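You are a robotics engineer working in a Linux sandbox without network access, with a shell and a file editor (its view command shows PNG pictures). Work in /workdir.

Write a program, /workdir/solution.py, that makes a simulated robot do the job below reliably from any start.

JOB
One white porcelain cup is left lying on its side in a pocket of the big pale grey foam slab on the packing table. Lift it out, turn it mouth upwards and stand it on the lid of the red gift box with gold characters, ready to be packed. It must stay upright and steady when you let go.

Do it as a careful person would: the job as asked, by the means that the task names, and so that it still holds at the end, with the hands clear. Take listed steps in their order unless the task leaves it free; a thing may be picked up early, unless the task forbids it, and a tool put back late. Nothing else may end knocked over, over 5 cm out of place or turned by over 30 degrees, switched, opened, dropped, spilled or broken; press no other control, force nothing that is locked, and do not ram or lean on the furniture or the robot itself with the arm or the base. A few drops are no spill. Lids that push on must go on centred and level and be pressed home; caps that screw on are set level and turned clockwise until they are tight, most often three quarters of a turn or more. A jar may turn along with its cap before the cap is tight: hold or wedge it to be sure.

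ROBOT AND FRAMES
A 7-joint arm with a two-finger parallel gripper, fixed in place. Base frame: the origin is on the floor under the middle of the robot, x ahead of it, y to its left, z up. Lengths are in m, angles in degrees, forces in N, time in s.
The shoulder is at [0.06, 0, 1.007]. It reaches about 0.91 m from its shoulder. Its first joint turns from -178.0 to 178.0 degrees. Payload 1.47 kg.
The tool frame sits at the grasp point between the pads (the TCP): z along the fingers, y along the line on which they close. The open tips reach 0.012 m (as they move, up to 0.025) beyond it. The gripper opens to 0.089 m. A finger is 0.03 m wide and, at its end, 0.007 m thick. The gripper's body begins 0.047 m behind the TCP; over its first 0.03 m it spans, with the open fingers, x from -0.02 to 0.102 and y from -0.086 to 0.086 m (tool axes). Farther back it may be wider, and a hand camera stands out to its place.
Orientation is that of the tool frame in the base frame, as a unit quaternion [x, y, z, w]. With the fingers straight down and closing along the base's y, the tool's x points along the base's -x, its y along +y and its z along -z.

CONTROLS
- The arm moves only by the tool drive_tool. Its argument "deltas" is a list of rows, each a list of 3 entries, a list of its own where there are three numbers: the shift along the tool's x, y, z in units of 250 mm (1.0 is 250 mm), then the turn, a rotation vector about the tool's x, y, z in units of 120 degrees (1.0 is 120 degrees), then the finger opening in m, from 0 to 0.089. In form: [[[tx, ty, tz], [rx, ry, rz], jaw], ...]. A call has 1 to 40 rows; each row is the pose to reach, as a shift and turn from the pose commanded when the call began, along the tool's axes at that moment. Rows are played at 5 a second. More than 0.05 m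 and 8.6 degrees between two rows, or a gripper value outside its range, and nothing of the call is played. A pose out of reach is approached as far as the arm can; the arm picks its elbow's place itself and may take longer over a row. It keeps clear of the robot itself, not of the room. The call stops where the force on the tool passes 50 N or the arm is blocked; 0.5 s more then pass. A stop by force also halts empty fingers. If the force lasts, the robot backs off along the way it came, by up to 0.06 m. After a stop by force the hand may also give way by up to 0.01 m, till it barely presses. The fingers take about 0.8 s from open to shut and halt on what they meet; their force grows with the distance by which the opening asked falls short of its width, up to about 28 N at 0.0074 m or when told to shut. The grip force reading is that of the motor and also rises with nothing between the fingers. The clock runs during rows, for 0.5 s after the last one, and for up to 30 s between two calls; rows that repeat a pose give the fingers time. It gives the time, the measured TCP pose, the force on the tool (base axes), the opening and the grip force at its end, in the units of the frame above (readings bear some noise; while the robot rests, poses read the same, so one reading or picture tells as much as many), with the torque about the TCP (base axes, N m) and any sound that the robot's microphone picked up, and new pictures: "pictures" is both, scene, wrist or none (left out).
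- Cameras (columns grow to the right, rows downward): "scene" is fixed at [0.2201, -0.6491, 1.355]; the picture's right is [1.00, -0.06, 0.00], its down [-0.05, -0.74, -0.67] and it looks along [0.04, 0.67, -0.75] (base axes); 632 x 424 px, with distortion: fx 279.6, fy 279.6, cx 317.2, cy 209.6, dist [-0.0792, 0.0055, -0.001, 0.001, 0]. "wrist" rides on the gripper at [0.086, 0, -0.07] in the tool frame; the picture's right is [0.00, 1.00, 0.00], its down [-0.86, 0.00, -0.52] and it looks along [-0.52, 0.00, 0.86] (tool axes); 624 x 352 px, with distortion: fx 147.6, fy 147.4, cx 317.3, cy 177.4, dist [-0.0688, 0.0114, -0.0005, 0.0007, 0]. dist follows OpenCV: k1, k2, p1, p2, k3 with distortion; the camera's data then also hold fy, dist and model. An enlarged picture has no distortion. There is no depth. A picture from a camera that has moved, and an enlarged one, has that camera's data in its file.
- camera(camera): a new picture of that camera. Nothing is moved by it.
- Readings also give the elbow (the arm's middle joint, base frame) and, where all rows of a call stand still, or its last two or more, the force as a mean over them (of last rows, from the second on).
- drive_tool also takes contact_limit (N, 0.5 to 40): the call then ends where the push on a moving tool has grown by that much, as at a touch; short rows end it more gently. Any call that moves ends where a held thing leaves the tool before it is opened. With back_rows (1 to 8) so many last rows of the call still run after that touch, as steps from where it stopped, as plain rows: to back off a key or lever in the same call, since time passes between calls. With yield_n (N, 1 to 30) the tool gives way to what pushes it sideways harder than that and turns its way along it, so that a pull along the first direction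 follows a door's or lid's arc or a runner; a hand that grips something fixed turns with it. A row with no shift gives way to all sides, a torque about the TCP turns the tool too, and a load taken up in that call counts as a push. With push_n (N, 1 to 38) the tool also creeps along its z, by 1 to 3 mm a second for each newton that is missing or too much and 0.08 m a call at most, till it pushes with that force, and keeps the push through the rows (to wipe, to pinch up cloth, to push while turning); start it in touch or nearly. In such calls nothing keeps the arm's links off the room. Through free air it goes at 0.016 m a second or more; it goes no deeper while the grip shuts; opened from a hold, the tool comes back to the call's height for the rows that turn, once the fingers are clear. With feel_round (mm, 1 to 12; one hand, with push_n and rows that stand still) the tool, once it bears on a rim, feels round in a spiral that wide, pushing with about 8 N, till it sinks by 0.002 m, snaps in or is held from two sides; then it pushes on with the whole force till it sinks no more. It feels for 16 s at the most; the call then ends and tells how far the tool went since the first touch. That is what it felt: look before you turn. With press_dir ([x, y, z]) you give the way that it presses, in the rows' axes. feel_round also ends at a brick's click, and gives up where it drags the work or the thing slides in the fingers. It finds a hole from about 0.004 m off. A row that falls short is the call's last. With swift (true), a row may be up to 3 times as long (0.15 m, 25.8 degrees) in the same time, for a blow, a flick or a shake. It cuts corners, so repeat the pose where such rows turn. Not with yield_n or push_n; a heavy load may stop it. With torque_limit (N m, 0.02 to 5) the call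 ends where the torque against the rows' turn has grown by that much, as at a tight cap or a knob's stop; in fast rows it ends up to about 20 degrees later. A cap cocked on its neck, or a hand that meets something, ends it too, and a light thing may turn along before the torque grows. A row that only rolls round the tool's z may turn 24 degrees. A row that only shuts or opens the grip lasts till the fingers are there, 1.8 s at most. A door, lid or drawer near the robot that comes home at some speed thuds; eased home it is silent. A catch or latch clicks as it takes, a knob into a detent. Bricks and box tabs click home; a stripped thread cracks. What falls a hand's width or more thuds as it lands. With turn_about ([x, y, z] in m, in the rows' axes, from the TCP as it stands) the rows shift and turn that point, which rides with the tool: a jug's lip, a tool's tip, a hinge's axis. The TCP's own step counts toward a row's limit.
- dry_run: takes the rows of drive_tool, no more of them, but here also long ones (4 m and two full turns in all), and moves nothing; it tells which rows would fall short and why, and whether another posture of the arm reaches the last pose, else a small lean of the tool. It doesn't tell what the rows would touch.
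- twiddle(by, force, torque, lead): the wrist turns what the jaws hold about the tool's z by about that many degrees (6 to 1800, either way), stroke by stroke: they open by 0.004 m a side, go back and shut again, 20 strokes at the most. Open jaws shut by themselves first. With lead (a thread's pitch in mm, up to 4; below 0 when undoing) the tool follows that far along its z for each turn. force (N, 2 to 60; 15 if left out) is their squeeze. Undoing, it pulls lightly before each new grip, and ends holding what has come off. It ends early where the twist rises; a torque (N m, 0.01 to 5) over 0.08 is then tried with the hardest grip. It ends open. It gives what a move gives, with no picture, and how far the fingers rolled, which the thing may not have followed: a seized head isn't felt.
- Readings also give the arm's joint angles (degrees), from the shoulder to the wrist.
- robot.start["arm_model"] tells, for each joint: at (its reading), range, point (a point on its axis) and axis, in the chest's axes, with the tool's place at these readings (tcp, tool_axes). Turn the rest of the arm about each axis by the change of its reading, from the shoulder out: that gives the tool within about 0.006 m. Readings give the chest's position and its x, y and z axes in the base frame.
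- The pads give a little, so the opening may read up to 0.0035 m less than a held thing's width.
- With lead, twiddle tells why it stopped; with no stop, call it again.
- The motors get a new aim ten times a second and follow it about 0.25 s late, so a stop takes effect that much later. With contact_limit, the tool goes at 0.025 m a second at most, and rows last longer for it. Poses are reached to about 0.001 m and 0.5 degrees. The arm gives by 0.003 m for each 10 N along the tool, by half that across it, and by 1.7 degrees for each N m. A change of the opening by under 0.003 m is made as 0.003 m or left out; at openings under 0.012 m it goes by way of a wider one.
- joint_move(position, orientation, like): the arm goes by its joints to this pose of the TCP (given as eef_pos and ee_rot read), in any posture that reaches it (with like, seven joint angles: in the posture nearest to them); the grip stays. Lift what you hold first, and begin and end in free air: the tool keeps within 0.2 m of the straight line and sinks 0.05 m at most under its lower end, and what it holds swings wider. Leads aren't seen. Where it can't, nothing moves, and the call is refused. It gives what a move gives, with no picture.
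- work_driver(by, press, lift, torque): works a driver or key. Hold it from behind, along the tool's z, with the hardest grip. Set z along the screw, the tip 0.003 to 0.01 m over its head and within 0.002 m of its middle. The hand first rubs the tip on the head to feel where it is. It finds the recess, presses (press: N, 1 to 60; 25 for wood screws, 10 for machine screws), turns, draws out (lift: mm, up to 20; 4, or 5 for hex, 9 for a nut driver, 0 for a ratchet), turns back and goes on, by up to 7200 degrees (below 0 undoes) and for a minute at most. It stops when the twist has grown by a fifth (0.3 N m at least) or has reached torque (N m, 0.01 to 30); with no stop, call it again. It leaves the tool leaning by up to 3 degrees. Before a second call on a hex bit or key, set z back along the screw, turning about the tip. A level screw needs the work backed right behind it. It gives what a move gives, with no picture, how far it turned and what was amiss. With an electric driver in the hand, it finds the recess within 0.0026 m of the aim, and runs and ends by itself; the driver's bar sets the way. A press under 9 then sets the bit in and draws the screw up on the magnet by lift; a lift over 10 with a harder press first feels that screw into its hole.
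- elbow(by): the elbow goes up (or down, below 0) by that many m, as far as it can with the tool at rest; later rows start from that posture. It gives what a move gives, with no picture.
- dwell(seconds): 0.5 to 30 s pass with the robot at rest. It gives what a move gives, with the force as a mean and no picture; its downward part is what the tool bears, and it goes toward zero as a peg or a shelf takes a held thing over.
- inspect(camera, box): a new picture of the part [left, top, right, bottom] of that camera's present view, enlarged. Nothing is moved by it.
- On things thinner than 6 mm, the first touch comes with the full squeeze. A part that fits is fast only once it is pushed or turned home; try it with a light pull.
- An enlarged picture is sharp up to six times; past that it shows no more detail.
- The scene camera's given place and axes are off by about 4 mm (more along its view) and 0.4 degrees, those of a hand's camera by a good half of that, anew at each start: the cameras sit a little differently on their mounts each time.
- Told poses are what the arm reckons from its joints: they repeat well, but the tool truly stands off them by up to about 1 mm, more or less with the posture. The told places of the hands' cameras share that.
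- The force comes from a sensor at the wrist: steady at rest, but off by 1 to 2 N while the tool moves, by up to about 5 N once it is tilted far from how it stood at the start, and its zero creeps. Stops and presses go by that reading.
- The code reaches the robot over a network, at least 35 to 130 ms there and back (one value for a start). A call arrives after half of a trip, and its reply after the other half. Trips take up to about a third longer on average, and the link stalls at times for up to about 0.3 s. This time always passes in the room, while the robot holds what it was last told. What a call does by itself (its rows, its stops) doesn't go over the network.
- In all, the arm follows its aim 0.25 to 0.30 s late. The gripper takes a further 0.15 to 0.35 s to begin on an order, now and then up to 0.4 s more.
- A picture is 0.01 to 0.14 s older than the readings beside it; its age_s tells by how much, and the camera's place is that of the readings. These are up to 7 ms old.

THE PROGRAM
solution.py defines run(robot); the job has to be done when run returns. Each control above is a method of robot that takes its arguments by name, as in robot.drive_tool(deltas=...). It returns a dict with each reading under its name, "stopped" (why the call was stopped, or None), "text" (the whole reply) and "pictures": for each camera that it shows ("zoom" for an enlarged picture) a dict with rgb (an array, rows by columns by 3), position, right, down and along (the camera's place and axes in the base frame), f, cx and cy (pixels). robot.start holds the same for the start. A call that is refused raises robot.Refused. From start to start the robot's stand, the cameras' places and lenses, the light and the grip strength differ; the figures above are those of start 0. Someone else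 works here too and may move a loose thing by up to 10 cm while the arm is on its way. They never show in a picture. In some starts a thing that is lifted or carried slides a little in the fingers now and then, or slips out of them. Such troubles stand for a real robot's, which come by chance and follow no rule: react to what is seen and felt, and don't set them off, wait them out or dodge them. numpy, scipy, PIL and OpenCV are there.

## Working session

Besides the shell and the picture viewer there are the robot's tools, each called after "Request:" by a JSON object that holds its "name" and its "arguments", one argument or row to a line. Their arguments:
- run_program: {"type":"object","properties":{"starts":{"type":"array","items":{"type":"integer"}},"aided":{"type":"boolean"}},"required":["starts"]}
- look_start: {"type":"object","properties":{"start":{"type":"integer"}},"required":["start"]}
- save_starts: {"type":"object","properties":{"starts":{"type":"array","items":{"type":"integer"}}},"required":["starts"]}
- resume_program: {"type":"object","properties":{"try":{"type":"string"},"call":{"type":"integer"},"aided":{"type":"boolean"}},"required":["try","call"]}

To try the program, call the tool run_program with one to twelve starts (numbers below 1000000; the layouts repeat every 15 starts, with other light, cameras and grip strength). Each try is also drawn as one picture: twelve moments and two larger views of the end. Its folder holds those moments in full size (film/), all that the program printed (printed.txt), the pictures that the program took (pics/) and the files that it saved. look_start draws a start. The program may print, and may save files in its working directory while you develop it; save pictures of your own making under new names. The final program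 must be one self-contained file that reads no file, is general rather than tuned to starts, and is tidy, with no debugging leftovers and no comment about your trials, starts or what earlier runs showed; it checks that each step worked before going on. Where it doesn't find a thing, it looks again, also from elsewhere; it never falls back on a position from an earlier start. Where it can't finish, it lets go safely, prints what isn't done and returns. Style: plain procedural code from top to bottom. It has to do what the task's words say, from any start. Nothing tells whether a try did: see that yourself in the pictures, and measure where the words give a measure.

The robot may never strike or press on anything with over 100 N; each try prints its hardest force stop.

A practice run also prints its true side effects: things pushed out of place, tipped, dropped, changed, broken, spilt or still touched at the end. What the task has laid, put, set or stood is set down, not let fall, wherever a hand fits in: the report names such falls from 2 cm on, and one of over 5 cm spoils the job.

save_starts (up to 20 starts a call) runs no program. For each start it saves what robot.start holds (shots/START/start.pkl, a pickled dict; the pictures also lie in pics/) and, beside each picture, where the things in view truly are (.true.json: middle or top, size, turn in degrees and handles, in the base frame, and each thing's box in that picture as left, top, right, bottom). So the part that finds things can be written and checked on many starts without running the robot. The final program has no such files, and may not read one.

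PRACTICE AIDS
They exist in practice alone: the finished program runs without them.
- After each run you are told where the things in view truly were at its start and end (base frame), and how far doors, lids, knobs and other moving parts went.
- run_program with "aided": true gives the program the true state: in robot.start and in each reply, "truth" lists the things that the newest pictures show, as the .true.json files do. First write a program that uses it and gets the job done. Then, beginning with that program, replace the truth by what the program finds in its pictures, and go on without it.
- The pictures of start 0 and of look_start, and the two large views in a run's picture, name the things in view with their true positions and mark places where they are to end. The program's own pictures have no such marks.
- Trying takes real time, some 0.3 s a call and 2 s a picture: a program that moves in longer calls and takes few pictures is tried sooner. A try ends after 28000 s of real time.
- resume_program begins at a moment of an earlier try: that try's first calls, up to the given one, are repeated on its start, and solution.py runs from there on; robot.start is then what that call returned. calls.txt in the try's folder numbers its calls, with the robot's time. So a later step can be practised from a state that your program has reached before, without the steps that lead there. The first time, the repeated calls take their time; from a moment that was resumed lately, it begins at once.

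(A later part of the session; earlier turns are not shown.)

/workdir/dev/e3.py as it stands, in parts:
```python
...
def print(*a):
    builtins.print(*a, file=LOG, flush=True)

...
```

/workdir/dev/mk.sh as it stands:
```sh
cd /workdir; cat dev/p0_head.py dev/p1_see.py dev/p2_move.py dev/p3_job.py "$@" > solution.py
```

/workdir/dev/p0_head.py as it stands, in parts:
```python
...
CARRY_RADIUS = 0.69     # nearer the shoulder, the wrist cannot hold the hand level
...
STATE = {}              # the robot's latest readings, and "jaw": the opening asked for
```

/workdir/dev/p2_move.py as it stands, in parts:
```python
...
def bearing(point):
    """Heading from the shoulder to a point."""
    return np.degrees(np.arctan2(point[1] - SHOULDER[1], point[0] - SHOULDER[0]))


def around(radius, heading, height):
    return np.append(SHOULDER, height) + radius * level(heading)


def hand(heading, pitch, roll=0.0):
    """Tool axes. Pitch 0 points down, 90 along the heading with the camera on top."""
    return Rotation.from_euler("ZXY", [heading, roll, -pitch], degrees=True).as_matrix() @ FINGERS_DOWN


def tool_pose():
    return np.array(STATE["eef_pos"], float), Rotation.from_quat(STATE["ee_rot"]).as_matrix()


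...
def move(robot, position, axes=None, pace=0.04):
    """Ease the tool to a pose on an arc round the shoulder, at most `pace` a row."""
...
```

```bash
cd /workdir && cat dev/p3_job.py && cat dev/x1.py
```

```text
# ---------------------------------------------------------------- the job

def tilt(cup):
    return np.degrees(np.arccos(np.clip(cup["axis"][2], -1, 1)))


def lowest(centre, axis):
    """Height of the cup's lowest point."""
    return centre[2] + np.min(CUP_PROFILE @ [axis[2], -np.hypot(axis[0], axis[1])])


def stands_on(cup, box):
    return (tilt(cup) < 12 and inside(box_corners(box)[:4, :2], cup["centre"]) > 0.03
            and abs(cup["centre"][2] - CUP_HALF_HEIGHT - box[2]) < 0.02)


def in_tool(cup):
    position, axes = tool_pose()
    return {"centre": axes.T @ (cup["centre"] - position), "axis": axes.T @ cup["axis"]}


def in_base(held):
    position, axes = tool_pose()
    return {"centre": position + axes @ held["centre"], "axis": axes @ held["axis"]}


def look_at_cup(robot, cup, floor=0.0):
    """The cup as one more close picture shows it near where it is expected, or None."""
    return fit_cup([close_up(robot, cup["centre"], 0.05)], cup["centre"], cup["axis"], floor)


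def look_at_held(robot, held):
    """How the cup sits in the fingers now; as before if the picture doesn't tell."""
    cup = look_at_cup(robot, in_base(held))
    return held if cup is None else in_tool(cup)


def pick_up(robot, cup, slab, box):
    """Pinch the cup across its rim from above and lift it clear; gives its pose in the tool or None."""
    grip = cup["centre"] + 0.014 * cup["axis"]
    if tilt(cup) < 8:
        axes = hand(bearing(grip), 15)      # a hand that hangs straight down reaches less far
    else:
        towards_mouth = wrap(np.degrees(np.arctan2(cup["axis"][1], cup["axis"][0])) - bearing(grip))
        axes = hand(bearing(grip) + np.clip(towards_mouth, -168, 168), 0)
    floor = hidden_below(slab, grip)
    tips = max(grip[2] - 0.014, floor)

    above = np.append(grip[:2], max(tips, grip[2]) + TIP_REACH + 0.032)
    here, _ = tool_pose()
    if floor == 0 and here[2] > above[2]:
        move(robot, np.append(grip[:2], max(above[2], box[2] + 0.06)), axes)
    if not move(robot, above, axes):
        return None
    seen = look_at_cup(robot, cup, floor)
    if seen is None or np.linalg.norm(seen["centre"] - cup["centre"]) > 0.014:
        return None
    grip[:2] += (seen["centre"] - cup["centre"])[:2] / 2

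    STATE["jaw"] = NARROW
    if not move(robot, np.append(grip[:2], tips + TIP_REACH + 0.01), axes, pace=0.01):
        return None
    lower_to_touch(robot, tips + TIP_REACH - (0.012 if tips == floor else 0.0))
    set_jaw(robot, SHUT, rows=3)
    if not holding():
        return None

    held = in_tool(cup)
    held["centre"][1] = 0.0
    rise = max(0.02, (floor or box[2]) + 0.008 - lowest(cup["centre"], cup["axis"]))
    move(robot, tool_pose()[0] + rise * UP, axes, pace=0.01)
    return look_at_held(robot, held) if holding() else None


def upright_pose(held, foot, heading):
    """The tool pose that holds the cup mouth up with its foot at this point."""
    pitch = np.degrees(np.arctan2(held["axis"][0], -held["axis"][2]))
    roll = -np.degrees(np.arcsin(held["axis"][1]))
    axes = hand(heading, np.clip(pitch, -15, 92), np.clip(roll, -8, 8))
    centre = foot - lowest(np.zeros(3), axes @ held["axis"]) * UP
    return centre - axes @ held["centre"], axes


def landing(box):
    """Where the foot goes and the hand's heading: the hand's thick part has to overhang the lid."""
    across = (box[3] - bearing(box)) % 180 - 90
    heading = bearing(box) + np.clip(across, -22, 22)
    slant = np.radians(across + bearing(box) - heading)
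    edge = 0.5 / np.max(np.abs([np.sin(slant), np.cos(slant)]) / BOX_LEVELS[0, :2])
    return box[:3] - (edge - BOX_LEVELS[0, 1] / 2) * level(heading), heading


def carry_to_box(robot, held, box):
    """Turn the cup mouth up and bring it over the lid; gives the cup's hold and the box, or None."""
    height = box[2] + 0.055
    heading = bearing(tool_pose()[0])
    side = 1 if heading > bearing(box) else -1
    radius = CARRY_RADIUS if held["axis"][0] > 0.5 else CARRY_RADIUS - 0.06
    if not move(robot, *upright_pose(held, around(radius, heading, height), heading), pace=0.025):
        return None
    for turn in (14, 14, 20, -14):
        heading = bearing(box) + side * turn
        if not move(robot, *upright_pose(held, around(radius, heading, height), heading), pace=0.025):
            return None
        seen = fit_box([picture(robot), picture(robot, "scene")], box)
        if seen is None:
            continue
        box = seen
        foot, heading = landing(box)
        if not move(robot, *upright_pose(held, foot + 0.04 * UP, heading), pace=0.025):
            return None
        if box_in_place(picture(robot), box):
            return (look_at_held(robot, held), box) if holding() else None
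    return None


def let_go(robot):
    """Open gently and draw the fingers back and up, away from the cup."""
    set_jaw(robot, min(OPEN, max(STATE["grip_width"], 0.054) + 0.005))
    set_jaw(robot, 0.078)
    position, axes = tool_pose()
    move(robot, position - 0.03 * axes[:, 2] * [1, 1, 0] + 0.045 * UP, pace=0.015)
    STATE["jaw"] = OPEN


def set_down(robot, held, box):
    """Lower the held cup onto the lid and let go; gives where it should stand, or None."""
    position, axes = upright_pose(held, *landing(box))
    if not move(robot, position + 0.024 * UP, axes, pace=0.012):
        return None
    if not lower_to_touch(robot, position[2] - 0.022) or not holding():
        return None
    place = in_base(held)["centre"]
    let_go(robot)
    return place


def stays_standing(robot, place, box):
    """Raise the hand, and tell from two close pictures whether the cup stands on the lid."""
    pics = [close_up(robot, place, 0.05)]
    move(robot, tool_pose()[0] + 0.07 * UP, pace=0.025)
    pics.append(close_up(robot, place, 0.05))
    cup = fit_cup(pics, place, UP)
    return cup is not None and stands_on(cup, box)


def put_back(robot, lifted, box):
    """Lower the held cup to where it was taken from, and let go."""
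    here, _ = tool_pose()
    move(robot, np.append(here[:2], max(here[2], box[2] + 0.09)), pace=0.02)
    heading, pitch = bearing(lifted[0]), polar(*tool_pose())[4]
    move(robot, around(CARRY_RADIUS - 0.04, heading, box[2] + 0.09), hand(heading, pitch), pace=0.025)
    move(robot, *lifted, pace=0.02)
    if holding():
        lower_to_touch(robot, tool_pose()[0][2] - 0.16)
    let_go(robot)


def pack_cup(robot):
    """Do the job, starting afresh after each mishap; gives what is amiss, or None."""
    pics = [robot.start["pictures"]["scene"], robot.start["pictures"]["wrist"]]
    last_seen, place = [], None
    for attempt in range(ATTEMPTS + 1):
        slab = find_slab(robot, pics)
        if slab is None:
            return "the foam slab was not found"
        pics = slab["wide"]
        box = find_box(robot, pics + [picture(robot, "scene")])
        if box is None:
            return "the red gift box was not found"
        cup = find_cup(robot, slab, box, last_seen + [box[:3]])
        if cup is None:
            return "the cup was not found"
        if place is not None and stands_on(cup, box):
            travel(robot, *eye_pose(box[:3], -0.04, 0.0, box[2] + 0.3))
            return None
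        if tilt(cup) > 115:
            return "the cup lies mouth down, and one grip cannot turn it up"
        if attempt == ATTEMPTS:
            break

        held = pick_up(robot, cup, slab, box)
        lifted = tool_pose()
        over = None if held is None else carry_to_box(robot, held, box)
        place = None if over is None else set_down(robot, *over)
        if place is not None and stays_standing(robot, place, over[1]):
            return None
        last_seen = [tool_pose()[0]]
        STATE.update(robot.dwell(seconds=0.5))
        if holding():
            put_back(robot, lifted, box)
        elif STATE["jaw"] != OPEN:
            let_go(robot)
    return "the cup could not be stood on the lid"


def run(robot):
    STATE.update(robot.start, jaw=OPEN)
    problem = pack_cup(robot)
    print("Done: the cup stands mouth up on the lid." if problem is None else f"Not done: {problem}.")

def J(tag):
    print(tag, np.round(STATE["joint angles"]).astype(int), np.round(polar(*tool_pose()), 2), np.round(STATE["elbow"], 2), STATE["t"], STATE["grip_width"])
_drive = drive
def drive(robot, poses, **options):
    ok = True
    for k in range(0, len(poses), 6):
        ok = _drive(robot, poses[k:k + 6], **options); J("   ")
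    return ok
def run(robot):
    STATE.update(robot.start, jaw=SHUT); STATE.update(robot.dwell(seconds=0.5))
    held = {"centre": np.array([-0.018, -0.002, 0.025]), "axis": np.array([0.998, -0.007, -0.059])}
    J("start")
    heading = bearing(tool_pose()[0])
    position, axes = upright_pose(held, around(CARRY_RADIUS, heading, 0.897), heading)
    if VARIANT == 1:
        print(move(robot, around(0.68, heading, tool_pose()[0][2] + 0.03), hand(heading, 20), pace=0.025))
    print(move(robot, position, axes, pace=0.025))
    heading = -61 + 14
    print(move(robot, *upright_pose(held, around(CARRY_RADIUS, heading, 0.897), heading), pace=0.025))
VARIANT = 1
```

```bash
cd /workdir && cat dev/p1_see.py && cat dev/p9_log.py dev/x_drop.py dev/x_fault.py dev/s1.sh; ls runs | tail -20
```

```text
# ---------------------------------------------------------------- cameras

def unit(vector):
    return vector / np.linalg.norm(vector, axis=-1, keepdims=True)


def camera_axes(pic):
    return np.array([pic["right"], pic["down"], pic["along"]], float)


def lens(pic):
    matrix = np.array([[pic["f"], 0, pic["cx"]], [0, pic.get("fy", pic["f"]), pic["cy"]], [0, 0, 1]])
    return matrix, np.array(pic.get("dist", np.zeros(5)), float)


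def project(pic, points):
    """Pixels of points in the base frame."""
    local = (np.atleast_2d(points) - pic["position"]) @ camera_axes(pic).T
    local[:, 2] = np.maximum(local[:, 2], 1e-3)
    if "dist" not in pic:
        return local[:, :2] / local[:, 2:] * pic["f"] + [pic["cx"], pic["cy"]]
    return cv2.projectPoints(local, np.zeros(3), np.zeros(3), *lens(pic))[0][:, 0]


def rays(pic, pixels):
    """Directions in the base frame along which these pixels look."""
    until = (cv2.TERM_CRITERIA_COUNT, 30, 0)
    pixels = np.asarray(pixels, float).reshape(-1, 1, 2)
    flat = cv2.undistortPointsIter(pixels, *lens(pic), None, None, until)[:, 0]
    return unit(np.column_stack([flat, np.ones(len(flat))]) @ camera_axes(pic))


def on_level(pic, pixels, height):
    """Where these pixels lie on a level plane, as x and y."""
    ray = rays(pic, pixels)
    reach = (pic["position"][2] - height) / np.maximum(-ray[:, 2:], 0.05)
    return pic["position"][:2] + reach * ray[:, :2]


def area(polygon):
    return cv2.contourArea(np.float32(polygon))


def inside(polygon, point):
    """How far a point is inside a polygon; below zero outside it."""
    return cv2.pointPolygonTest(np.float32(polygon), (float(point[0]), float(point[1])), True)


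def spaced(loop, measure, step):
    """Points round a closed loop, evenly spaced as measured on a matching loop."""
    loop, measure = np.vstack([loop, loop[:1]]), np.vstack([measure, measure[:1]])
    way = np.append(0, np.cumsum(np.linalg.norm(np.diff(measure, axis=0), axis=1)))
    return np.column_stack([np.interp(np.arange(0, way[-1], step), way, column) for column in loop.T])


def colours(pic, blur):
    """Logarithmic brightness, redness and yellowness of each pixel."""
    logs = np.log(cv2.GaussianBlur(pic["rgb"].astype(np.float32), (0, 0), blur) + 12)
    return np.dstack([logs.mean(axis=2), logs[..., 0] - logs[..., 1], logs[..., 1] - logs[..., 2]])


# ---------------------------------------------------------------- the foam slab

def slab_in(pic, height):
    """The convex pale patch with the most pocket-sized holes, as pixels and their tints, or None."""
    smooth = cv2.GaussianBlur(pic["rgb"].astype(np.float32), (0, 0), 0.8)
    pale = smooth.min(axis=2) - np.maximum(smooth[..., 0] - smooth[..., 2], 0)
    found = []
    for level in range(60, 250, 10):
        contours, tree = cv2.findContours(np.uint8(pale > level), cv2.RETR_CCOMP, cv2.CHAIN_APPROX_SIMPLE)
        for index, outer in enumerate(contours):
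            if tree[0, index, 3] >= 0 or cv2.contourArea(outer) < 1000:
                continue
            if not 0.25 < area(on_level(pic, cv2.convexHull(outer), height)) / SLAB_AREA < 2.2:
                continue
            pockets = []
            for child in np.flatnonzero(tree[0, :, 3] == index):
                hole = np.float32(on_level(pic, contours[child], height))
                middle, sides, _ = cv2.minAreaRect(hole)
                if 0.4 < area(hole) / POCKET_AREA < 2.2 and area(hole) > 0.7 * sides[0] * sides[1]:
                    pockets.append([*middle, height])
            if len(pockets) >= 4:
                hull = cv2.convexHull(outer)
                merit = len(pockets) + 20 * cv2.contourArea(outer) / cv2.contourArea(hull)
                found.append((merit, level, hull, np.array(pockets)))
    if not found:
        return None
    _, level, outline, pockets = max(found, key=lambda item: item[0])
    top = cv2.fillConvexPoly(np.zeros(pale.shape, np.uint8), outline, 1).astype(bool) & (pale > level)
    unclipped = top & (smooth.max(axis=2) < 245)
    return {"outline": outline, "pockets": project(pic, pockets), "tints": colours(pic, 1.0)[unclipped, 1:]}


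def measure_slab(pair, height):
    """The slab's top, from the height at which its pockets coincide in two pictures."""
    seen = [slab_in(pic, height) for pic in pair]
    if None in seen:
        return None
    heights = height + np.arange(-0.15, 0.15, 0.001)
    matches = []
    for level in heights:
        first, second = (on_level(pic, item["pockets"], level) for pic, item in zip(pair, seen))
        gaps = np.linalg.norm(first[:, None] - second[None], axis=2).min(axis=1)
        matches.append(np.exp(-(gaps / 0.004) ** 2).sum())
    if max(matches) < 3:
        return None
    top = heights[np.argmax(matches)]
    outline = np.vstack([on_level(pic, item["outline"], top) for pic, item in zip(pair, seen)])
    outline = cv2.convexHull(np.float32(outline))[:, 0]
    tints = np.vstack([item["tints"] for item in seen])
    return {"middle": np.append(cv2.minAreaRect(outline)[0], top), "outline": outline,
            "tint": np.median(tints, axis=0) if len(tints) else np.zeros(2)}


# ---------------------------------------------------------------- the gift box

def red_patches(pic, height):
    """The red patches, each with its outline on a level plane and its share of gold."""
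    _, redness, yellowness = np.moveaxis(colours(pic, 0.7), 2, 0)
    red = cv2.morphologyEx(np.uint8((redness > 0.68) & (yellowness < 0.3)), cv2.MORPH_OPEN, np.ones((3, 3)))
    patches = []
    for contour in cv2.findContours(red, cv2.RETR_EXTERNAL, cv2.CHAIN_APPROX_SIMPLE)[0]:
        if cv2.contourArea(contour) < 80 or rays(pic, contour)[:, 2].max() > -0.12:
            continue
        filled = cv2.drawContours(np.zeros_like(red), [contour], 0, 1, cv2.FILLED).astype(bool)
        outline = on_level(pic, contour, height)
        patches.append({"outline": outline, "middle": outline.mean(axis=0), "pixels": filled.sum(),
                        "gold": np.mean(yellowness[filled] > 0.3)})
    return patches


def red_hull(patches, near):
    """Points round all the red near a place, or None if there is too little of it."""
    parts = [item["outline"] for item in patches if np.linalg.norm(item["middle"] - near) < 0.25]
    if not parts:
        return None
    hull = cv2.convexHull(np.float32(np.vstack(parts)))[:, 0]
    return spaced(hull, hull, 0.008) if area(hull) > 0.006 else None


def box_corners(box):
    """Corners of the box, the lid's top first. A box is x, y, z of the lid's middle and its turn."""
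    signs = np.array([(-0.5, -0.5, 1), (0.5, -0.5, 1), (0.5, 0.5, 1), (-0.5, 0.5, 1)])
    corners = (BOX_LEVELS[:, None] * signs).reshape(-1, 3)
    return box[:3] + Rotation.from_euler("z", box[3], degrees=True).apply(corners)


def outline_gaps(box, outlines, height):
    """How far the points of the seen outlines lie outside the box's silhouette."""
    gaps = []
    for eye, points in outlines:
        sight = box_corners(box) - eye
        shadow = eye[:2] + sight[:, :2] * (height - eye[2]) / np.minimum(sight[:, 2:], -0.01)
        sides = ConvexHull(shadow).equations
        gaps.append((points @ sides[:, :2].T + sides[:, 2]).max(axis=1))
    return np.concatenate(gaps)


def fit_box(pics, known=None):
    """The box that fits the red in the pictures, or None. A known box lends its height and settles doubts."""
    height = BENCH_HEIGHT if known is None else known[2]
    patches = [red_patches(pic, height) for pic in pics]
    if known is None:
        lids = [item for some in patches for item in some if area(item["outline"]) > 0.012 and item["gold"] > 0.008]
        if not lids:
            return None
        near = max(lids, key=lambda item: item["pixels"])["middle"]
    else:
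        near = known[:2]
    hulls = [red_hull(some, near) for some in patches]
    outlines = [(pic["position"], hull) for pic, hull in zip(pics, hulls) if hull is not None]
    if len(outlines) < (2 if known is None else 1):
        return None

    def misfit(box):
        # Red outside the box counts in full; an outline inside it may be that of something in front.
        gaps = outline_gaps(box, outlines, height) / 0.003
        gaps = np.where(gaps < 0, 0.7 * np.arctan(gaps), np.arcsinh(gaps))
        return np.append(gaps, (box[2] - height) / (0.1 if known is None else 0.002))

    def surprise(box):
        if known is None:
            return 0.0
        return 4.0 * (np.linalg.norm(box[:2] - known[:2]) > 0.02) + 10.0 * np.sin(np.radians(box[3] - known[3])) ** 2

    middle = np.vstack([points for _, points in outlines]).mean(axis=0)
    guesses = [[*middle, height, turn] for turn in range(0, 180, 30)] + ([] if known is None else [known])
    fits = [least_squares(misfit, guess, x_scale=[0.01, 0.01, 0.01, 5], max_nfev=40) for guess in guesses]
    box = min(fits, key=lambda fit: fit.cost + surprise(fit.x)).x
    gaps = outline_gaps(box, outlines, height)
    return box if np.mean(np.abs(gaps) < 0.006) > 0.4 and np.mean(gaps > 0.015) < 0.1 else None


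def box_in_place(pic, box):
    """Whether a view that the hand half hides still agrees with the box."""
    hull = red_hull(red_patches(pic, box[2]), box[:2])
    return (hull is not None and outline_gaps(box, [(pic["position"], hull)], box[2]).max() < 0.022
            and max(inside(hull, corner) for corner in box_corners(box)[:4]) > -0.028)


# ---------------------------------------------------------------- the cup

def cream_spots(pair, tint, height):
    """Places where two pictures agree on a cup-sized cream spot, likeliest first."""
    spots = []
    for pic in pair:
        brightness, redness, yellowness = np.moveaxis(colours(pic, 1.5) - [0, *tint], 2, 0)
        cream = (yellowness > 0.055) & (yellowness < 0.2) & (redness < 0.02) & (redness > -0.08)
        cream &= brightness > np.percentile(brightness, 90) - 0.8
        metre = pic["f"] / (pic["position"][2] - height)
        disc = cv2.getStructuringElement(cv2.MORPH_ELLIPSE, (int(0.014 * metre) | 1,) * 2)
        cream = cv2.morphologyEx(np.uint8(cream), cv2.MORPH_CLOSE, np.ones((5, 5)))
        cream = cv2.morphologyEx(cream, cv2.MORPH_OPEN, disc)
        spots.append([])
        for contour in cv2.findContours(cream, cv2.RETR_EXTERNAL, cv2.CHAIN_APPROX_SIMPLE)[0]:
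            outline = np.float32(on_level(pic, contour, height))
            middle, radius = cv2.minEnclosingCircle(outline)
            if 0.013 < radius < 0.045:
                filled = cv2.drawContours(np.zeros_like(cream), [contour], 0, 1, cv2.FILLED).astype(bool)
                merit = np.median(yellowness[filled]) * min(area(outline), 0.001)
                spots[-1].append((unit(np.append(middle, height) - pic["position"]), merit))
    places = []
    eyes = np.array([pic["position"] for pic in pair])
    for first, first_merit in spots[0]:
        for second, second_merit in spots[1]:
            reach = np.linalg.lstsq(np.column_stack([first, -second]), eyes[1] - eyes[0], rcond=None)[0]
            ends = eyes + reach[:, None] * [first, second]
            if np.linalg.norm(ends[0] - ends[1]) < 0.012 and abs(ends[0, 2] - height) < 0.1:
                places.append((first_merit + second_merit, ends.mean(axis=0)))
    return [place for _, place in sorted(places, key=lambda item: -item[0])]


def edge_distances(pic, point):
    """For twelve edge directions, each pixel's distance to such an edge, in m at the point."""
    channels = colours(pic, 1.6) * np.float32([1, 2, 3])
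    dx, dy = (cv2.Sobel(channels, cv2.CV_32F, *order, scale=1 / 8) for order in ((1, 0), (0, 1)))
    xx, xy, yy = (dx * dx).sum(axis=2), (dx * dy).sum(axis=2), (dy * dy).sum(axis=2)
    angle = 0.5 * np.arctan2(2 * xy, xx - yy)
    strength = 1e4 * np.sqrt(np.hypot(2 * xy, xx - yy))
    low = max(50.0, 1.6 * np.median(strength))
    edges = cv2.Canny(np.int16(strength * np.cos(angle)), np.int16(strength * np.sin(angle)),
                      low, 2 * low, L2gradient=True) > 0
    pixel = (point - pic["position"]) @ pic["along"] / pic["f"]
    maps = [cv2.distanceTransform(np.uint8(~(edges & (np.cos(2 * angle - step * np.pi / 6) > 0.75))), cv2.DIST_L2, 3)
            for step in range(12)]
    return {**pic, "gaps": np.array(maps) * np.float32(pixel), "pixel": pixel}


def cup_edges(view, centre, axis, floor):
    """Points on the cup's silhouette and on the near side of its rim or foot, with pixels and normals."""
    first = unit(np.cross(axis, np.eye(3)[np.argmin(np.abs(axis))]))
    turn = np.linspace(0, 2 * np.pi, 60, endpoint=False)[:, None]
    ring = np.cos(turn) * first + np.sin(turn) * np.cross(axis, first)
    surface = (centre + CUP_PROFILE[:, :1, None] * axis + CUP_PROFILE[:, 1:, None] * ring).reshape(-1, 3)
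    hull = surface[cv2.convexHull(np.float32(project(view, surface)), returnPoints=False)[:, 0]]
    silhouette = spaced(hull, project(view, hull), 0.003 / view["pixel"])
    foot_shows = unit(view["position"] - centre) @ axis < -0.65
    end, radius = (-axis, FOOT_RADIUS) if foot_shows else (axis, RIM_RADIUS)
    rim = centre + CUP_HALF_HEIGHT * end + radius * ring
    sight = unit(view["position"] - rim)
    near = (sight @ end > 0.05) & ((sight * ring).sum(axis=1) > 0.15)
    loops = [project(view, silhouette), project(view, rim)]
    steps = np.vstack([np.roll(loop, -1, axis=0) - np.roll(loop, 1, axis=0) for loop in loops])
    points = np.vstack([silhouette, rim])
    shown = np.append(np.ones(len(silhouette), bool), near) & (points[:, 2] > floor)
    return points[shown], np.vstack(loops)[shown], unit(steps[shown] @ [[0, -1], [1, 0]])


def edge_kinds(normals):
    """Which of the twelve edge directions each normal has."""
    return np.round(np.arctan2(normals[:, 1], normals[:, 0]) * 12 / np.pi).astype(int) % 12


def edge_gaps(view, pixels, normals):
    """Distances from pixels (..., n, 2) to the nearest edge across their normals (n, 2)."""
    _, rows, columns = view["gaps"].shape
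    pixels = np.clip(pixels + 0.5, 0, [columns - 1, rows - 1]).astype(np.int32)
    return view["gaps"][edge_kinds(normals), pixels[..., 1], pixels[..., 0]]


def edge_scores(view, centre, places, poses, floor):
    """For one cup pose after another, how well the edges agree when it is moved from the centre to each place."""
    _, rows, columns = view["gaps"].shape
    agreement = np.exp(-(view["gaps"].reshape(-1, columns) / 0.0012) ** 2) - 0.45
    scales = view["pixel"] * view["f"] / ((places - view["position"]) @ view["along"])
    x, y, scales = np.float32([*project(view, places).T, scales])
    for middle, axis in poses:
        _, pixels, normals = cup_edges(view, middle, axis, floor)
        if len(pixels) == 0:
            yield np.zeros(len(places))
            continue
        across, down = np.float32(pixels[::2] - project(view, centre)).T[..., None]
        layers = np.float32(rows * edge_kinds(normals[::2]))[:, None]
        yield 2 * cv2.remap(agreement, x + scales * across, y + scales * down + layers,
                            cv2.INTER_NEAREST, borderValue=-0.45).sum(axis=0)


def refine_cup(views, centre, axis, floor):
    """Pull a cup pose onto the edges; also gives each edge point's support, 0 to 1."""
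    for reach in (0.004, 0.003, 0.002, 0.002, 0.0012, 0.0012, 0.001):
        slopes, offsets = [np.diag([0.2, 0.2, 0.2, 0.005, 0.005, 0.005])], [np.zeros(6)]
        for view in views:
            points, pixels, normals = cup_edges(view, centre, axis, floor)
            across = np.linspace(-reach, reach, 21)[:, None]
            gaps = edge_gaps(view, pixels + across[..., None] / view["pixel"] * normals, normals)
            best = np.argmin(gaps + 0.25 * np.abs(across), axis=0)
            offset = across[best, 0]
            weight = (gaps[best, np.arange(len(best))] < 0.0005) / (1 + (2 * offset / reach) ** 2)
            outward = normals @ camera_axes(view)[:2]
            sight = points - view["position"]
            outward -= np.outer((outward * sight).sum(axis=1) / (sight @ view["along"]), view["along"])
            slopes.append(weight[:, None] * np.hstack([outward, np.cross(points - centre, outward)]))
            offsets.append(weight * offset)
        change = np.linalg.lstsq(np.vstack(slopes), np.concatenate(offsets), rcond=None)[0]
        centre, axis = centre + change[:3], Rotation.from_rotvec(change[3:]).apply(axis)
    gaps = [edge_gaps(view, *cup_edges(view, centre, axis, floor)[1:]) for view in views]
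    return centre, axis, np.exp(-(np.concatenate(gaps) / 0.0009) ** 2)


def fit_cup(pics, centre, axis=None, floor=0.0):
    """The cup near this place in enlarged pictures, or None.

    The axis points from foot to mouth; if one is given, poses near it are
    preferred. What lies below the height `floor` counts as hidden.
    """
    views = [edge_distances(pic, centre) for pic in pics]
    count = np.arange(900)
    axes = Rotation.from_euler("yz", np.column_stack([np.arccos(1 - (count + 0.5) / 450), 2.4 * count])).apply(UP)
    if axis is None:
        shifts = -0.008 * axes      # seen from afar, the middle seems to lie in the cup's wide end
    else:
        axes = np.vstack([axis, axes[axes @ axis > np.cos(np.radians(45))]])
        shifts = np.zeros_like(axes)

    def doubt(place, direction):
        if axis is None:
            return 0.0
        return 100 * (1 - direction @ axis) + np.sum((place - centre) ** 2, axis=-1) / 0.005 ** 2

    places = centre + np.mgrid[-8:9, -8:9, -14:15:2].reshape(3, -1).T * 0.0015
    scores = [edge_scores(view, centre, places, zip(centre + shifts, axes), floor) for view in views]
    guesses = []
    for direction, shift, *parts in zip(axes, shifts, *scores):
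        score = sum(parts) - doubt(places, direction)
        guesses.append((score.max(), places[score.argmax()] + shift, direction))
    guesses.sort(key=lambda item: -item[0])
    fits = [refine_cup(views, place, direction, floor) for _, place, direction in guesses[:24]]
    place, direction, support = max(fits, key=lambda item: (item[2] - 0.35).sum() - doubt(*item[:2]))
    if support.sum() < 24 * len(views) or support.mean() < MIN_SUPPORT:
        return None
    return {"centre": place, "axis": direction, "support": support.mean()}


import pickle, functools, time
_LOG = open("log.txt", "w"); _DATA = []
def _short(v):
        if "rgb" in v: return "pic"
        return "{" + " ".join(k + ":" + _short(x) for k, x in v.items() if k not in ("outline", "pair", "wide")) + "}"
    if isinstance(v, (list, tuple)): return "(" + ",".join(_short(x) for x in v) + ")"
    if isinstance(v, np.ndarray): return "M" if v.ndim > 1 else np.array2string(v, precision=3, suppress_small=True, separator=" ")
    if isinstance(v, (float, np.floating)): return "%.3f" % v
    return str(v)
def _traced(f, keep=False):
    @functools.wraps(f)
    def g(*a, **k):
        t0 = time.process_time(); r = f(*a, **k)
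        if keep: _DATA.append((f.__name__, a, k, r))
        if f.__name__ != "move" or not r:
            tr = [t for t in STATE.get("truth", []) if t["name"] == "porcelain cup"]
            print("%5.1f" % STATE["t"], f.__name__, _short(r), "| w", STATE["grip_width"], "z", STATE["eef_pos"][2], "Fz", STATE["wrist_force"][2], "cpu %.1f" % (time.process_time() - t0),
                  (STATE["joint angles"], STATE["stopped"], _short(a[1])) if f.__name__ == "move" else "", (tr[0]["centre"], tr[0]["tilt"]) if tr else "", file=_LOG, flush=True)
        return r
    return g
for _n in ("measure_slab", "fit_box", "cream_spots", "fit_cup", "box_in_place"): globals()[_n] = _traced(globals()[_n], True)
for _n in ("move", "travel", "lower_to_touch", "pick_up", "look_at_held", "carry_to_box", "set_down", "stays_standing", "put_back", "let_go"): globals()[_n] = _traced(globals()[_n])
_run = run
def run(robot):
    try:
        _run(robot)
    finally:
        pickle.dump(_DATA, open("data.pkl", "wb"))

_drive = drive; _F = {"n": 0, "done": False}
def drive(robot, poses, **options):
    if "pick" not in _F:
        rng = np.random.default_rng(int(robot.start["pictures"]["scene"]["rgb"].sum()))
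        _F["pick"] = rng.choice([1, 2, 2, 2, 3, 3, 4]); _F["f"] = rng.uniform(0.25, 0.95)
    if holding() and not _F["done"] and len(poses) > 3:
        _F["n"] += 1
        if _F["n"] == _F["pick"]:
            _F["done"] = True
            k = max(1, int(len(poses) * _F["f"]))
            _drive(robot, poses[:k])
            STATE["jaw"] = 0.062; _drive(robot, [tool_pose()] * 3)
            STATE["jaw"] = SHUT; _drive(robot, [tool_pose()] * 2)
            print("DROP at move", _F["pick"], "%.2f" % _F["f"], np.round(polar(*tool_pose()), 2), STATE["grip_width"], file=_LOG)
            return False
    return _drive(robot, poses, **options)


_M = {95754507: 'box+', 93525435: 'blank', 101511983: 'nobox', 99514915: 'box-', 100522949: 'cupoff', 103794863: 'nospot', 90354066: 'notouch', 83720525: 'boxin', 108798733: 'boxout'}; _S = {}
def _once(name):
    if _S.get("mode") == name and not _S.get("used"):
        _S["used"] = True; print("FAULT", name, file=_LOG); return True
    return False
_fs, _fb, _fbx, _fc, _cs, _lt = find_slab, find_box, fit_box, find_cup, cream_spots, lower_to_touch
def find_slab(robot, pics):
    _S.setdefault("mode", _M.get(int(robot.start["pictures"]["scene"]["rgb"].sum())))
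    return _fs(robot, [] if _once("blank") else pics)
def fit_box(*a, **k):
    return None if _once("nobox") else _fbx(*a, **k)
def find_box(robot, pics):
    b = _fb(robot, pics)
    for n, d in (("box+", [.07, .07, 0, 15]), ("box-", [-.07, -.07, 0, -20]), ("boxin", [-.06, .07, 0, 0]), ("boxout", [.06, -.07, 0, 10])):
        if _once(n): b = b + d
    return b
def find_cup(*a):
    c = _fc(*a)
    if _once("cupoff"): c = {**c, "centre": c["centre"] + [-.04, -.05, 0]}
    return c
def cream_spots(*a):
    return [] if _once("nospot") else _cs(*a)
def lower_to_touch(robot, z):
    r = _lt(robot, z)
    return False if holding() and _once("notouch") else r
for d in "$@"; do echo -n "${d##*/} "; python3 - "$d" <<'PY'
import sys,re
L=open(sys.argv[1]+'/log.txt').read().splitlines()
h=[re.sub(r'\s+',' ',re.search(r'\{(.*?)\}',l).group(1)).replace('centre:','').replace('axis:','') for l in L if ' look_at_held ' in l]
sup=[re.search(r'support:([\d.]+)',l).group(1)[:4] if 'support' in l else 'NONE' for l in L if ' fit_cup ' in l]
z=[re.search(r' z ([\d.]+)',l).group(1) for l in L if ' lower_to_touch ' in l]
w=[re.search(r'\| w ([\d.]+)',l).group(1) for l in L if ' look_at_held ' in l]
bad=[l.split()[1] for l in L if re.search(r'^\s*[\d.]+ \w+ (False|None)',l) and 'let_go' not in l]
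print(h,w,' '.join(sup),z,bad)
PY
done
011_start6
011_start7
012_start0
012_start12
012_start13
012_start14
012_start15
012_start18
012_start3
013_start0
013_start1
013_start2
013_start3
013_start4
013_start5
013_start6
013_start7
013_start8
014_start6
015_start6
```

View /workdir/start0/pics/000_scene.png

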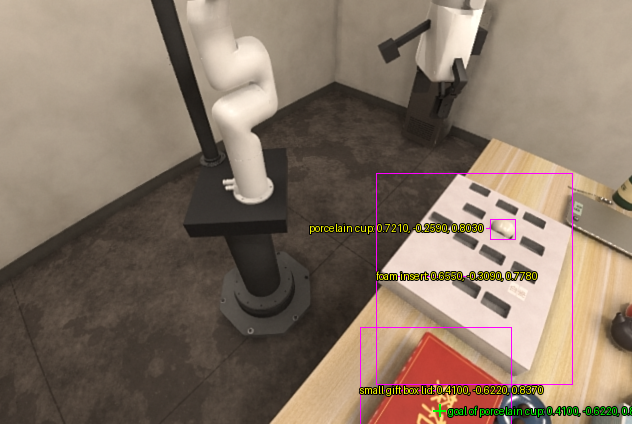

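```bash
cd /workdir && cat runs/013_start6/log.txt | cut -c1-220; cat runs/015_start6/printed.txt | head -40
```

```text
  3.3 travel True | w 0.0887 z 1.078 Fz 0.1 cpu 0.0  ([0.721, -0.259, 0.803], 84)
  6.4 measure_slab {middle:[ 0.659 -0.308  0.804] tint:[ 0.056 -0.057]} | w 0.0887 z 1.0779 Fz 0.1 cpu 0.2  ([0.721, -0.259, 0.803], 84)
  6.4 fit_box [ 0.415 -0.626  0.841 46.029] | w 0.0887 z 1.0779 Fz 0.1 cpu 0.5  ([0.721, -0.259, 0.803], 84)
  6.4 cream_spots ([ 0.727 -0.255  0.809]) | w 0.0887 z 1.0779 Fz 0.1 cpu 0.1  ([0.721, -0.259, 0.803], 84)
 14.0 fit_cup {centre:[ 0.724 -0.258  0.801] axis:[0.705 0.705 0.076] support:0.859} | w 0.0887 z 0.907 Fz 0.0 cpu 7.0  ([0.721, -0.259, 0.803], 84)
 25.1 fit_cup {centre:[ 0.722 -0.256  0.802] axis:[0.699 0.709 0.096] support:0.950} | w 0.0887 z 0.8564 Fz 0.1 cpu 0.5  ([0.721, -0.259, 0.803], 84)
 38.2 lower_to_touch True | w 0.07 z 0.8228 Fz 1.6 cpu 0.0  ([0.721, -0.259, 0.802], 84)
 42.4 fit_cup {centre:[ 0.72  -0.257  0.835] axis:[0.696 0.711 0.1  ] support:0.858} | w 0.0541 z 0.8614 Fz -0.4 cpu 0.6  ([0.72, -0.26, 0.837], 84)
 42.4 look_at_held {centre:[-0.015 -0.002  0.026] axis:[ 0.995 -0.011 -0.1  ]} | w 0.0541 z 0.8614 Fz -0.4 cpu 0.6  ([0.72, -0.26, 0.837], 84)
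 42.4 pick_up {centre:[-0.015 -0.002  0.026] axis:[ 0.995 -0.011 -0.1  ]} | w 0.0541 z 0.8614 Fz -0.4 cpu 1.2  ([0.72, -0.26, 0.837], 84)
 56.1 fit_box [ 0.413 -0.627  0.846 45.989] | w 0.0541 z 0.9304 Fz -0.5 cpu 0.2  ([0.532, -0.5, 0.911], 1)
 59.6 box_in_place True | w 0.0541 z 0.9204 Fz -0.3 cpu 0.0  ([0.41, -0.627, 0.901], 1)
 59.6 fit_cup {centre:[ 0.415 -0.627  0.901] axis:[-0.031 -0.001  1.   ] support:0.670} | w 0.0541 z 0.9204 Fz -0.3 cpu 0.5  ([0.41, -0.627, 0.901], 1)
 59.6 look_at_held {centre:[-0.016 -0.003  0.028] axis:[ 0.992  0.011 -0.124]} | w 0.0541 z 0.9204 Fz -0.3 cpu 0.6  ([0.41, -0.627, 0.901], 1)
 59.6 carry_to_box ({centre:[-0.016 -0.003  0.028] axis:[ 0.992  0.011 -0.124]},[ 0.413 -0.627  0.846 45.989]) | w 0.0541 z 0.9204 Fz -0.3 cpu 0.8  ([0.41, -0.627, 0.901], 1)
 70.7 lower_to_touch True | w 0.0541 z 0.8864 Fz 0.9 cpu 0.0  ([0.408, -0.627, 0.867], 1)
FAULT notouch
 70.7 set_down None | w 0.0541 z 0.8864 Fz 0.9 cpu 0.0  ([0.408, -0.627, 0.867], 1)
101.3 lower_to_touch True | w 0.0541 z 0.8279 Fz 0.9 cpu 0.0  ([0.722, -0.259, 0.803], 84)
106.2 let_go None | w 0.078 z 0.8722 Fz 0.0 cpu 0.0  ([0.721, -0.259, 0.802], 82)
106.2 put_back None | w 0.078 z 0.8722 Fz 0.0 cpu 0.1  ([0.721, -0.259, 0.802], 82)
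107.7 move False | w 0.0887 z 0.8722 Fz -0.2 cpu 0.0 ([-20.7, 70.7, 2.8, 21.6, -2.6, 87.6, -64.7], None, '[ 0.732 -0.247  0.907]') ([0.721, -0.259, 0.802], 82)
112.7 travel True | w 0.0887 z 1.078 Fz 0.2 cpu 0.0  ([0.721, -0.259, 0.802], 82)
115.3 measure_slab {middle:[ 0.66  -0.308  0.804] tint:[ 0.056 -0.057]} | w 0.0887 z 1.0782 Fz 0.1 cpu 0.2  ([0.721, -0.259, 0.802], 82)
115.3 fit_box [ 0.414 -0.625  0.842 45.284] | w 0.0887 z 1.0782 Fz 0.1 cpu 0.5  ([0.721, -0.259, 0.802], 82)
115.3 cream_spots ([ 0.728 -0.255  0.805],[ 0.532 -0.664  0.761]) | w 0.0887 z 1.0782 Fz 0.1 cpu 0.0  ([0.721, -0.259, 0.802], 82)
122.7 fit_cup {centre:[ 0.724 -0.258  0.801] axis:[0.703 0.702 0.119] support:0.877} | w 0.0887 z 0.9026 Fz 0.0 cpu 5.8  ([0.721, -0.259, 0.802], 82)
131.5 fit_cup {centre:[ 0.723 -0.255  0.802] axis:[0.698 0.701 0.144] support:0.964} | w 0.0887 z 0.8567 Fz -0.1 cpu 0.5  ([0.721, -0.259, 0.802], 82)
140.0 lower_to_touch True | w 0.07 z 0.8226 Fz 1.7 cpu 0.0  ([0.721, -0.26, 0.801], 82)
144.9 fit_cup {centre:[ 0.72  -0.257  0.836] axis:[0.702 0.71  0.058] support:0.830} | w 0.0541 z 0.8611 Fz -0.4 cpu 0.5  ([0.72, -0.26, 0.838], 87)
144.9 look_at_held {centre:[-0.018 -0.002  0.025] axis:[ 0.998 -0.007 -0.059]} | w 0.0541 z 0.8611 Fz -0.4 cpu 0.5  ([0.72, -0.26, 0.838], 87)
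144.9 pick_up {centre:[-0.018 -0.002  0.025] axis:[ 0.998 -0.007 -0.059]} | w 0.0541 z 0.8611 Fz -0.4 cpu 1.1  ([0.72, -0.26, 0.838], 87)
156.2 move False | w 0.0541 z 0.9327 Fz -0.8 cpu 0.0 ([-31.1, 22.9, -3.9, 121.0, 175.0, 49.8, -174.9], None, '[ 0.517 -0.484  0.933]') ([0.634, -0.382, 0.912], 1)
156.2 carry_to_box None | w 0.0541 z 0.9327 Fz -0.8 cpu 0.0  ([0.634, -0.382, 0.912], 1)
160.1 move False | w 0.0541 z 0.933 Fz -0.5 cpu 0.0 ([-27.2, 21.6, -2.0, 122.7, 175.0, 50.2, -175.7], None, '[ 0.671 -0.223  0.932]') ([0.662, -0.319, 0.912], 1)
183.9 lower_to_touch True | w 0.0541 z 0.8266 Fz 0.9 cpu 0.0  ([0.719, -0.26, 0.803], 87)
188.7 let_go None | w 0.078 z 0.8717 Fz -0.2 cpu 0.0  ([0.719, -0.26, 0.802], 82)
188.7 put_back None | w 0.078 z 0.8717 Fz -0.2 cpu 0.1  ([0.719, -0.26, 0.802], 82)
190.5 move False | w 0.0887 z 0.8766 Fz -0.5 cpu 0.0 ([-18.0, 68.2, -8.9, 25.7, 8.3, 86.2, -66.5], None, '[ 0.732 -0.245  0.907]') ([0.719, -0.26, 0.802], 82)
195.6 travel True | w 0.0887 z 1.0786 Fz -0.2 cpu 0.0  ([0.719, -0.26, 0.802], 82)
198.1 measure_slab {middle:[ 0.66  -0.308  0.804] tint:[ 0.056 -0.057]} | w 0.0887 z 1.0772 Fz -0.2 cpu 0.2  ([0.719, -0.26, 0.802], 82)
198.1 fit_box [ 0.415 -0.626  0.841 46.133] | w 0.0887 z 1.0772 Fz -0.2 cpu 0.6  ([0.719, -0.26, 0.802], 82)
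198.1 cream_spots ([ 0.725 -0.256  0.806]) | w 0.0887 z 1.0772 Fz -0.2 cpu 0.0  ([0.719, -0.26, 0.802], 82)
205.8 fit_cup {centre:[ 0.722 -0.259  0.801] axis:[0.708 0.697 0.117] support:0.852} | w 0.0887 z 0.9031 Fz -0.1 cpu 6.0  ([0.719, -0.26, 0.802], 82)
214.7 fit_cup {centre:[ 0.72  -0.256  0.802] axis:[0.696 0.704 0.143] support:0.958} | w 0.0887 z 0.8573 Fz -0.4 cpu 0.4  ([0.719, -0.26, 0.802], 82)
222.7 lower_to_touch True | w 0.07 z 0.8236 Fz 1.2 cpu 0.0  ([0.719, -0.26, 0.802], 82)
226.5 fit_cup {centre:[ 0.719 -0.258  0.834] axis:[0.693 0.709 0.13 ] support:0.859} | w 0.0541 z 0.8619 Fz -0.6 cpu 0.5  ([0.719, -0.26, 0.837], 83)
226.5 look_at_held {centre:[-0.015 -0.002  0.027] axis:[ 0.991 -0.017 -0.131]} | w 0.0541 z 0.8619 Fz -0.6 cpu 0.5  ([0.719, -0.26, 0.837], 83)
226.5 pick_up {centre:[-0.015 -0.002  0.027] axis:[ 0.991 -0.017 -0.131]} | w 0.0541 z 0.8619 Fz -0.6 cpu 1.0  ([0.719, -0.26, 0.837], 83)
240.1 fit_box [ 0.413 -0.626  0.846 45.984] | w 0.0541 z 0.9316 Fz -1.0 cpu 0.3  ([0.532, -0.5, 0.912], 1)
243.8 box_in_place True | w 0.0541 z 0.9214 Fz -0.9 cpu 0.0  ([0.409, -0.626, 0.901], 1)
243.8 fit_cup {centre:[ 0.414 -0.627  0.901] axis:[-0.035  0.006  0.999] support:0.710} | w 0.0541 z 0.9214 Fz -0.9 cpu 0.4  ([0.409, -0.626, 0.901], 1)
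243.8 look_at_held {centre:[-0.016 -0.003  0.029] axis:[ 0.986  0.001 -0.164]} | w 0.0541 z 0.9214 Fz -0.9 cpu 0.4  ([0.409, -0.626, 0.901], 1)
243.8 carry_to_box ({centre:[-0.016 -0.003  0.029] axis:[ 0.986  0.001 -0.164]},[ 0.413 -0.626  0.846 45.984]) | w 0.0541 z 0.9214 Fz -0.9 cpu 0.8  ([0.409, -0.626, 0.901], 1)
254.6 lower_to_touch True | w 0.0541 z 0.887 Fz 0.1 cpu 0.0  ([0.407, -0.625, 0.867], 2)
260.1 let_go None | w 0.078 z 0.9323 Fz -0.7 cpu 0.0  ([0.408, -0.626, 0.867], 0)
260.1 set_down [ 0.413 -0.626  0.866] | w 0.078 z 0.9323 Fz -0.7 cpu 0.0  ([0.408, -0.626, 0.867], 0)
262.2 fit_cup {centre:[ 0.411 -0.625  0.869] axis:[-0.006  0.01   1.   ] support:0.895} | w 0.0887 z 1.002 Fz -0.5 cpu 1.1  ([0.408, -0.626, 0.867], 0)
262.2 stays_standing True | w 0.0887 z 1.002 Fz -0.5 cpu 1.2  ([0.408, -0.626, 0.867], 0)
start [-21  72   4  22  -4  86 -64] [  0.72 -20.12   0.86  65.15  -0.19  -0.17] [ 0.34 -0.1   1.05] 144.6 0.0541
    [-21  59   1  45   2  74 -56] [ 7.100e-01 -2.012e+01  8.600e-01  5.493e+01  2.900e+00  5.000e-02] [ 0.32 -0.1   1.11] 146.4 0.0541
    [-21  45  -1  70   8  57 -38] [  0.7  -20.11   0.87  32.36  10.3    0.28] [ 0.29 -0.09  1.18] 148.2 0.0541
    [-16  36  -6  87  10  41 -17] [  0.69 -20.09   0.88  10.42  16.87  -0.31] [ 0.26 -0.06  1.22] 150.2 0.0541
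    [-11  33 -11  93   9  36  -5] [  0.68 -20.12   0.89  -0.14  19.69  -0.23] [ 0.26 -0.05  1.23] 152.0 0.0541
    [-12  32 -10  93   9  35  -6] [  0.68 -20.11   0.89  -0.1   20.1    0.19] [ 0.25 -0.05  1.23] 152.8 0.0541
True
    [-12  28  -9 104  11  18  -8] [ 6.800e-01 -2.012e+01  8.900e-01 -2.000e-02  3.037e+01  1.000e-01] [ 0.24 -0.04  1.24] 154.6 0.0541
    [-29  28  12 120  13 -22 -14] [ 6.700e-01 -2.018e+01  9.100e-01  5.000e-02  5.376e+01  5.300e-01] [ 0.22 -0.08  1.24] 156.4 0.0541
    [-34  39  18 122   3 -56 -12] [  0.67 -20.31   0.93   0.1   76.11   0.17] [ 0.25 -0.11  1.2 ] 158.2 0.0541
    [-34  46  17 119  -1 -70 -11] [  0.67 -20.26   0.93   0.2   86.64   0.39] [ 0.27 -0.12  1.17] 160.0 0.0541
    [-34  46  17 119  -2 -70 -11] [  0.67 -20.33   0.93   0.27  86.48   0.37] [ 0.27 -0.13  1.17] 160.8 0.0541
True
    [-38  46  14 119  -2 -70  -9] [  0.67 -26.12   0.93   0.36  86.57   0.46] [ 0.26 -0.14  1.17] 162.6 0.0541
    [-46  45  11 119  -1 -70  -7] [ 6.700e-01 -3.768e+01  9.300e-01  2.000e-02  8.641e+01  4.900e-01] [ 0.24 -0.17  1.18] 164.4 0.0541
    [-52  45   7 119  -1 -70  -4] [  0.67 -46.5    0.93   0.19  86.74   0.19] [ 0.21 -0.19  1.18] 166.2 0.0541
    [-52  45   6 119  -1 -70  -4] [  0.67 -47.14   0.93   0.39  86.71   0.26] [ 0.21 -0.19  1.18] 167.4 0.0541
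True
```

```bash
cd /workdir && python3 - <<'E'
p='dev/p3_job.py'; s=open(p).read()
old='''    height = box[2] + 0.055
    heading = bearing(tool_pose()[0])
    side = 1 if heading > bearing(box) else -1
    radius = CARRY_RADIUS if held["axis"][0] > 0.5 else CARRY_RADIUS - 0.06
    if not move('''
new='''    here, _ = tool_pose()
    height, heading = box[2] + 0.055, bearing(here)
    side = 1 if heading > bearing(box) else -1
    on_its_side = held["axis"][0] > 0.5
    radius = CARRY_RADIUS if on_its_side else CARRY_RADIUS - 0.06
    # Turning into the arm's plane before swinging up keeps the wrist from flipping over.
    if on_its_side and not move(robot, around(radius - 0.01, heading, here[2] + 0.03), hand(heading, 20), pace=0.025):
        return None
    if not move('''
assert old in s
open(p,'w').write(s.replace(old,new))
E
cat >> dev/p9_log.py <<'E'
_sd = set_down
def set_down(robot, *a):
    print("JOINTS", np.round(STATE["joint angles"]).astype(int), np.round(STATE["elbow"], 2), file=_LOG)
    return _sd(robot, *a)
E
sh dev/mk.sh dev/p9_log.py
```

```text
(no output)
```

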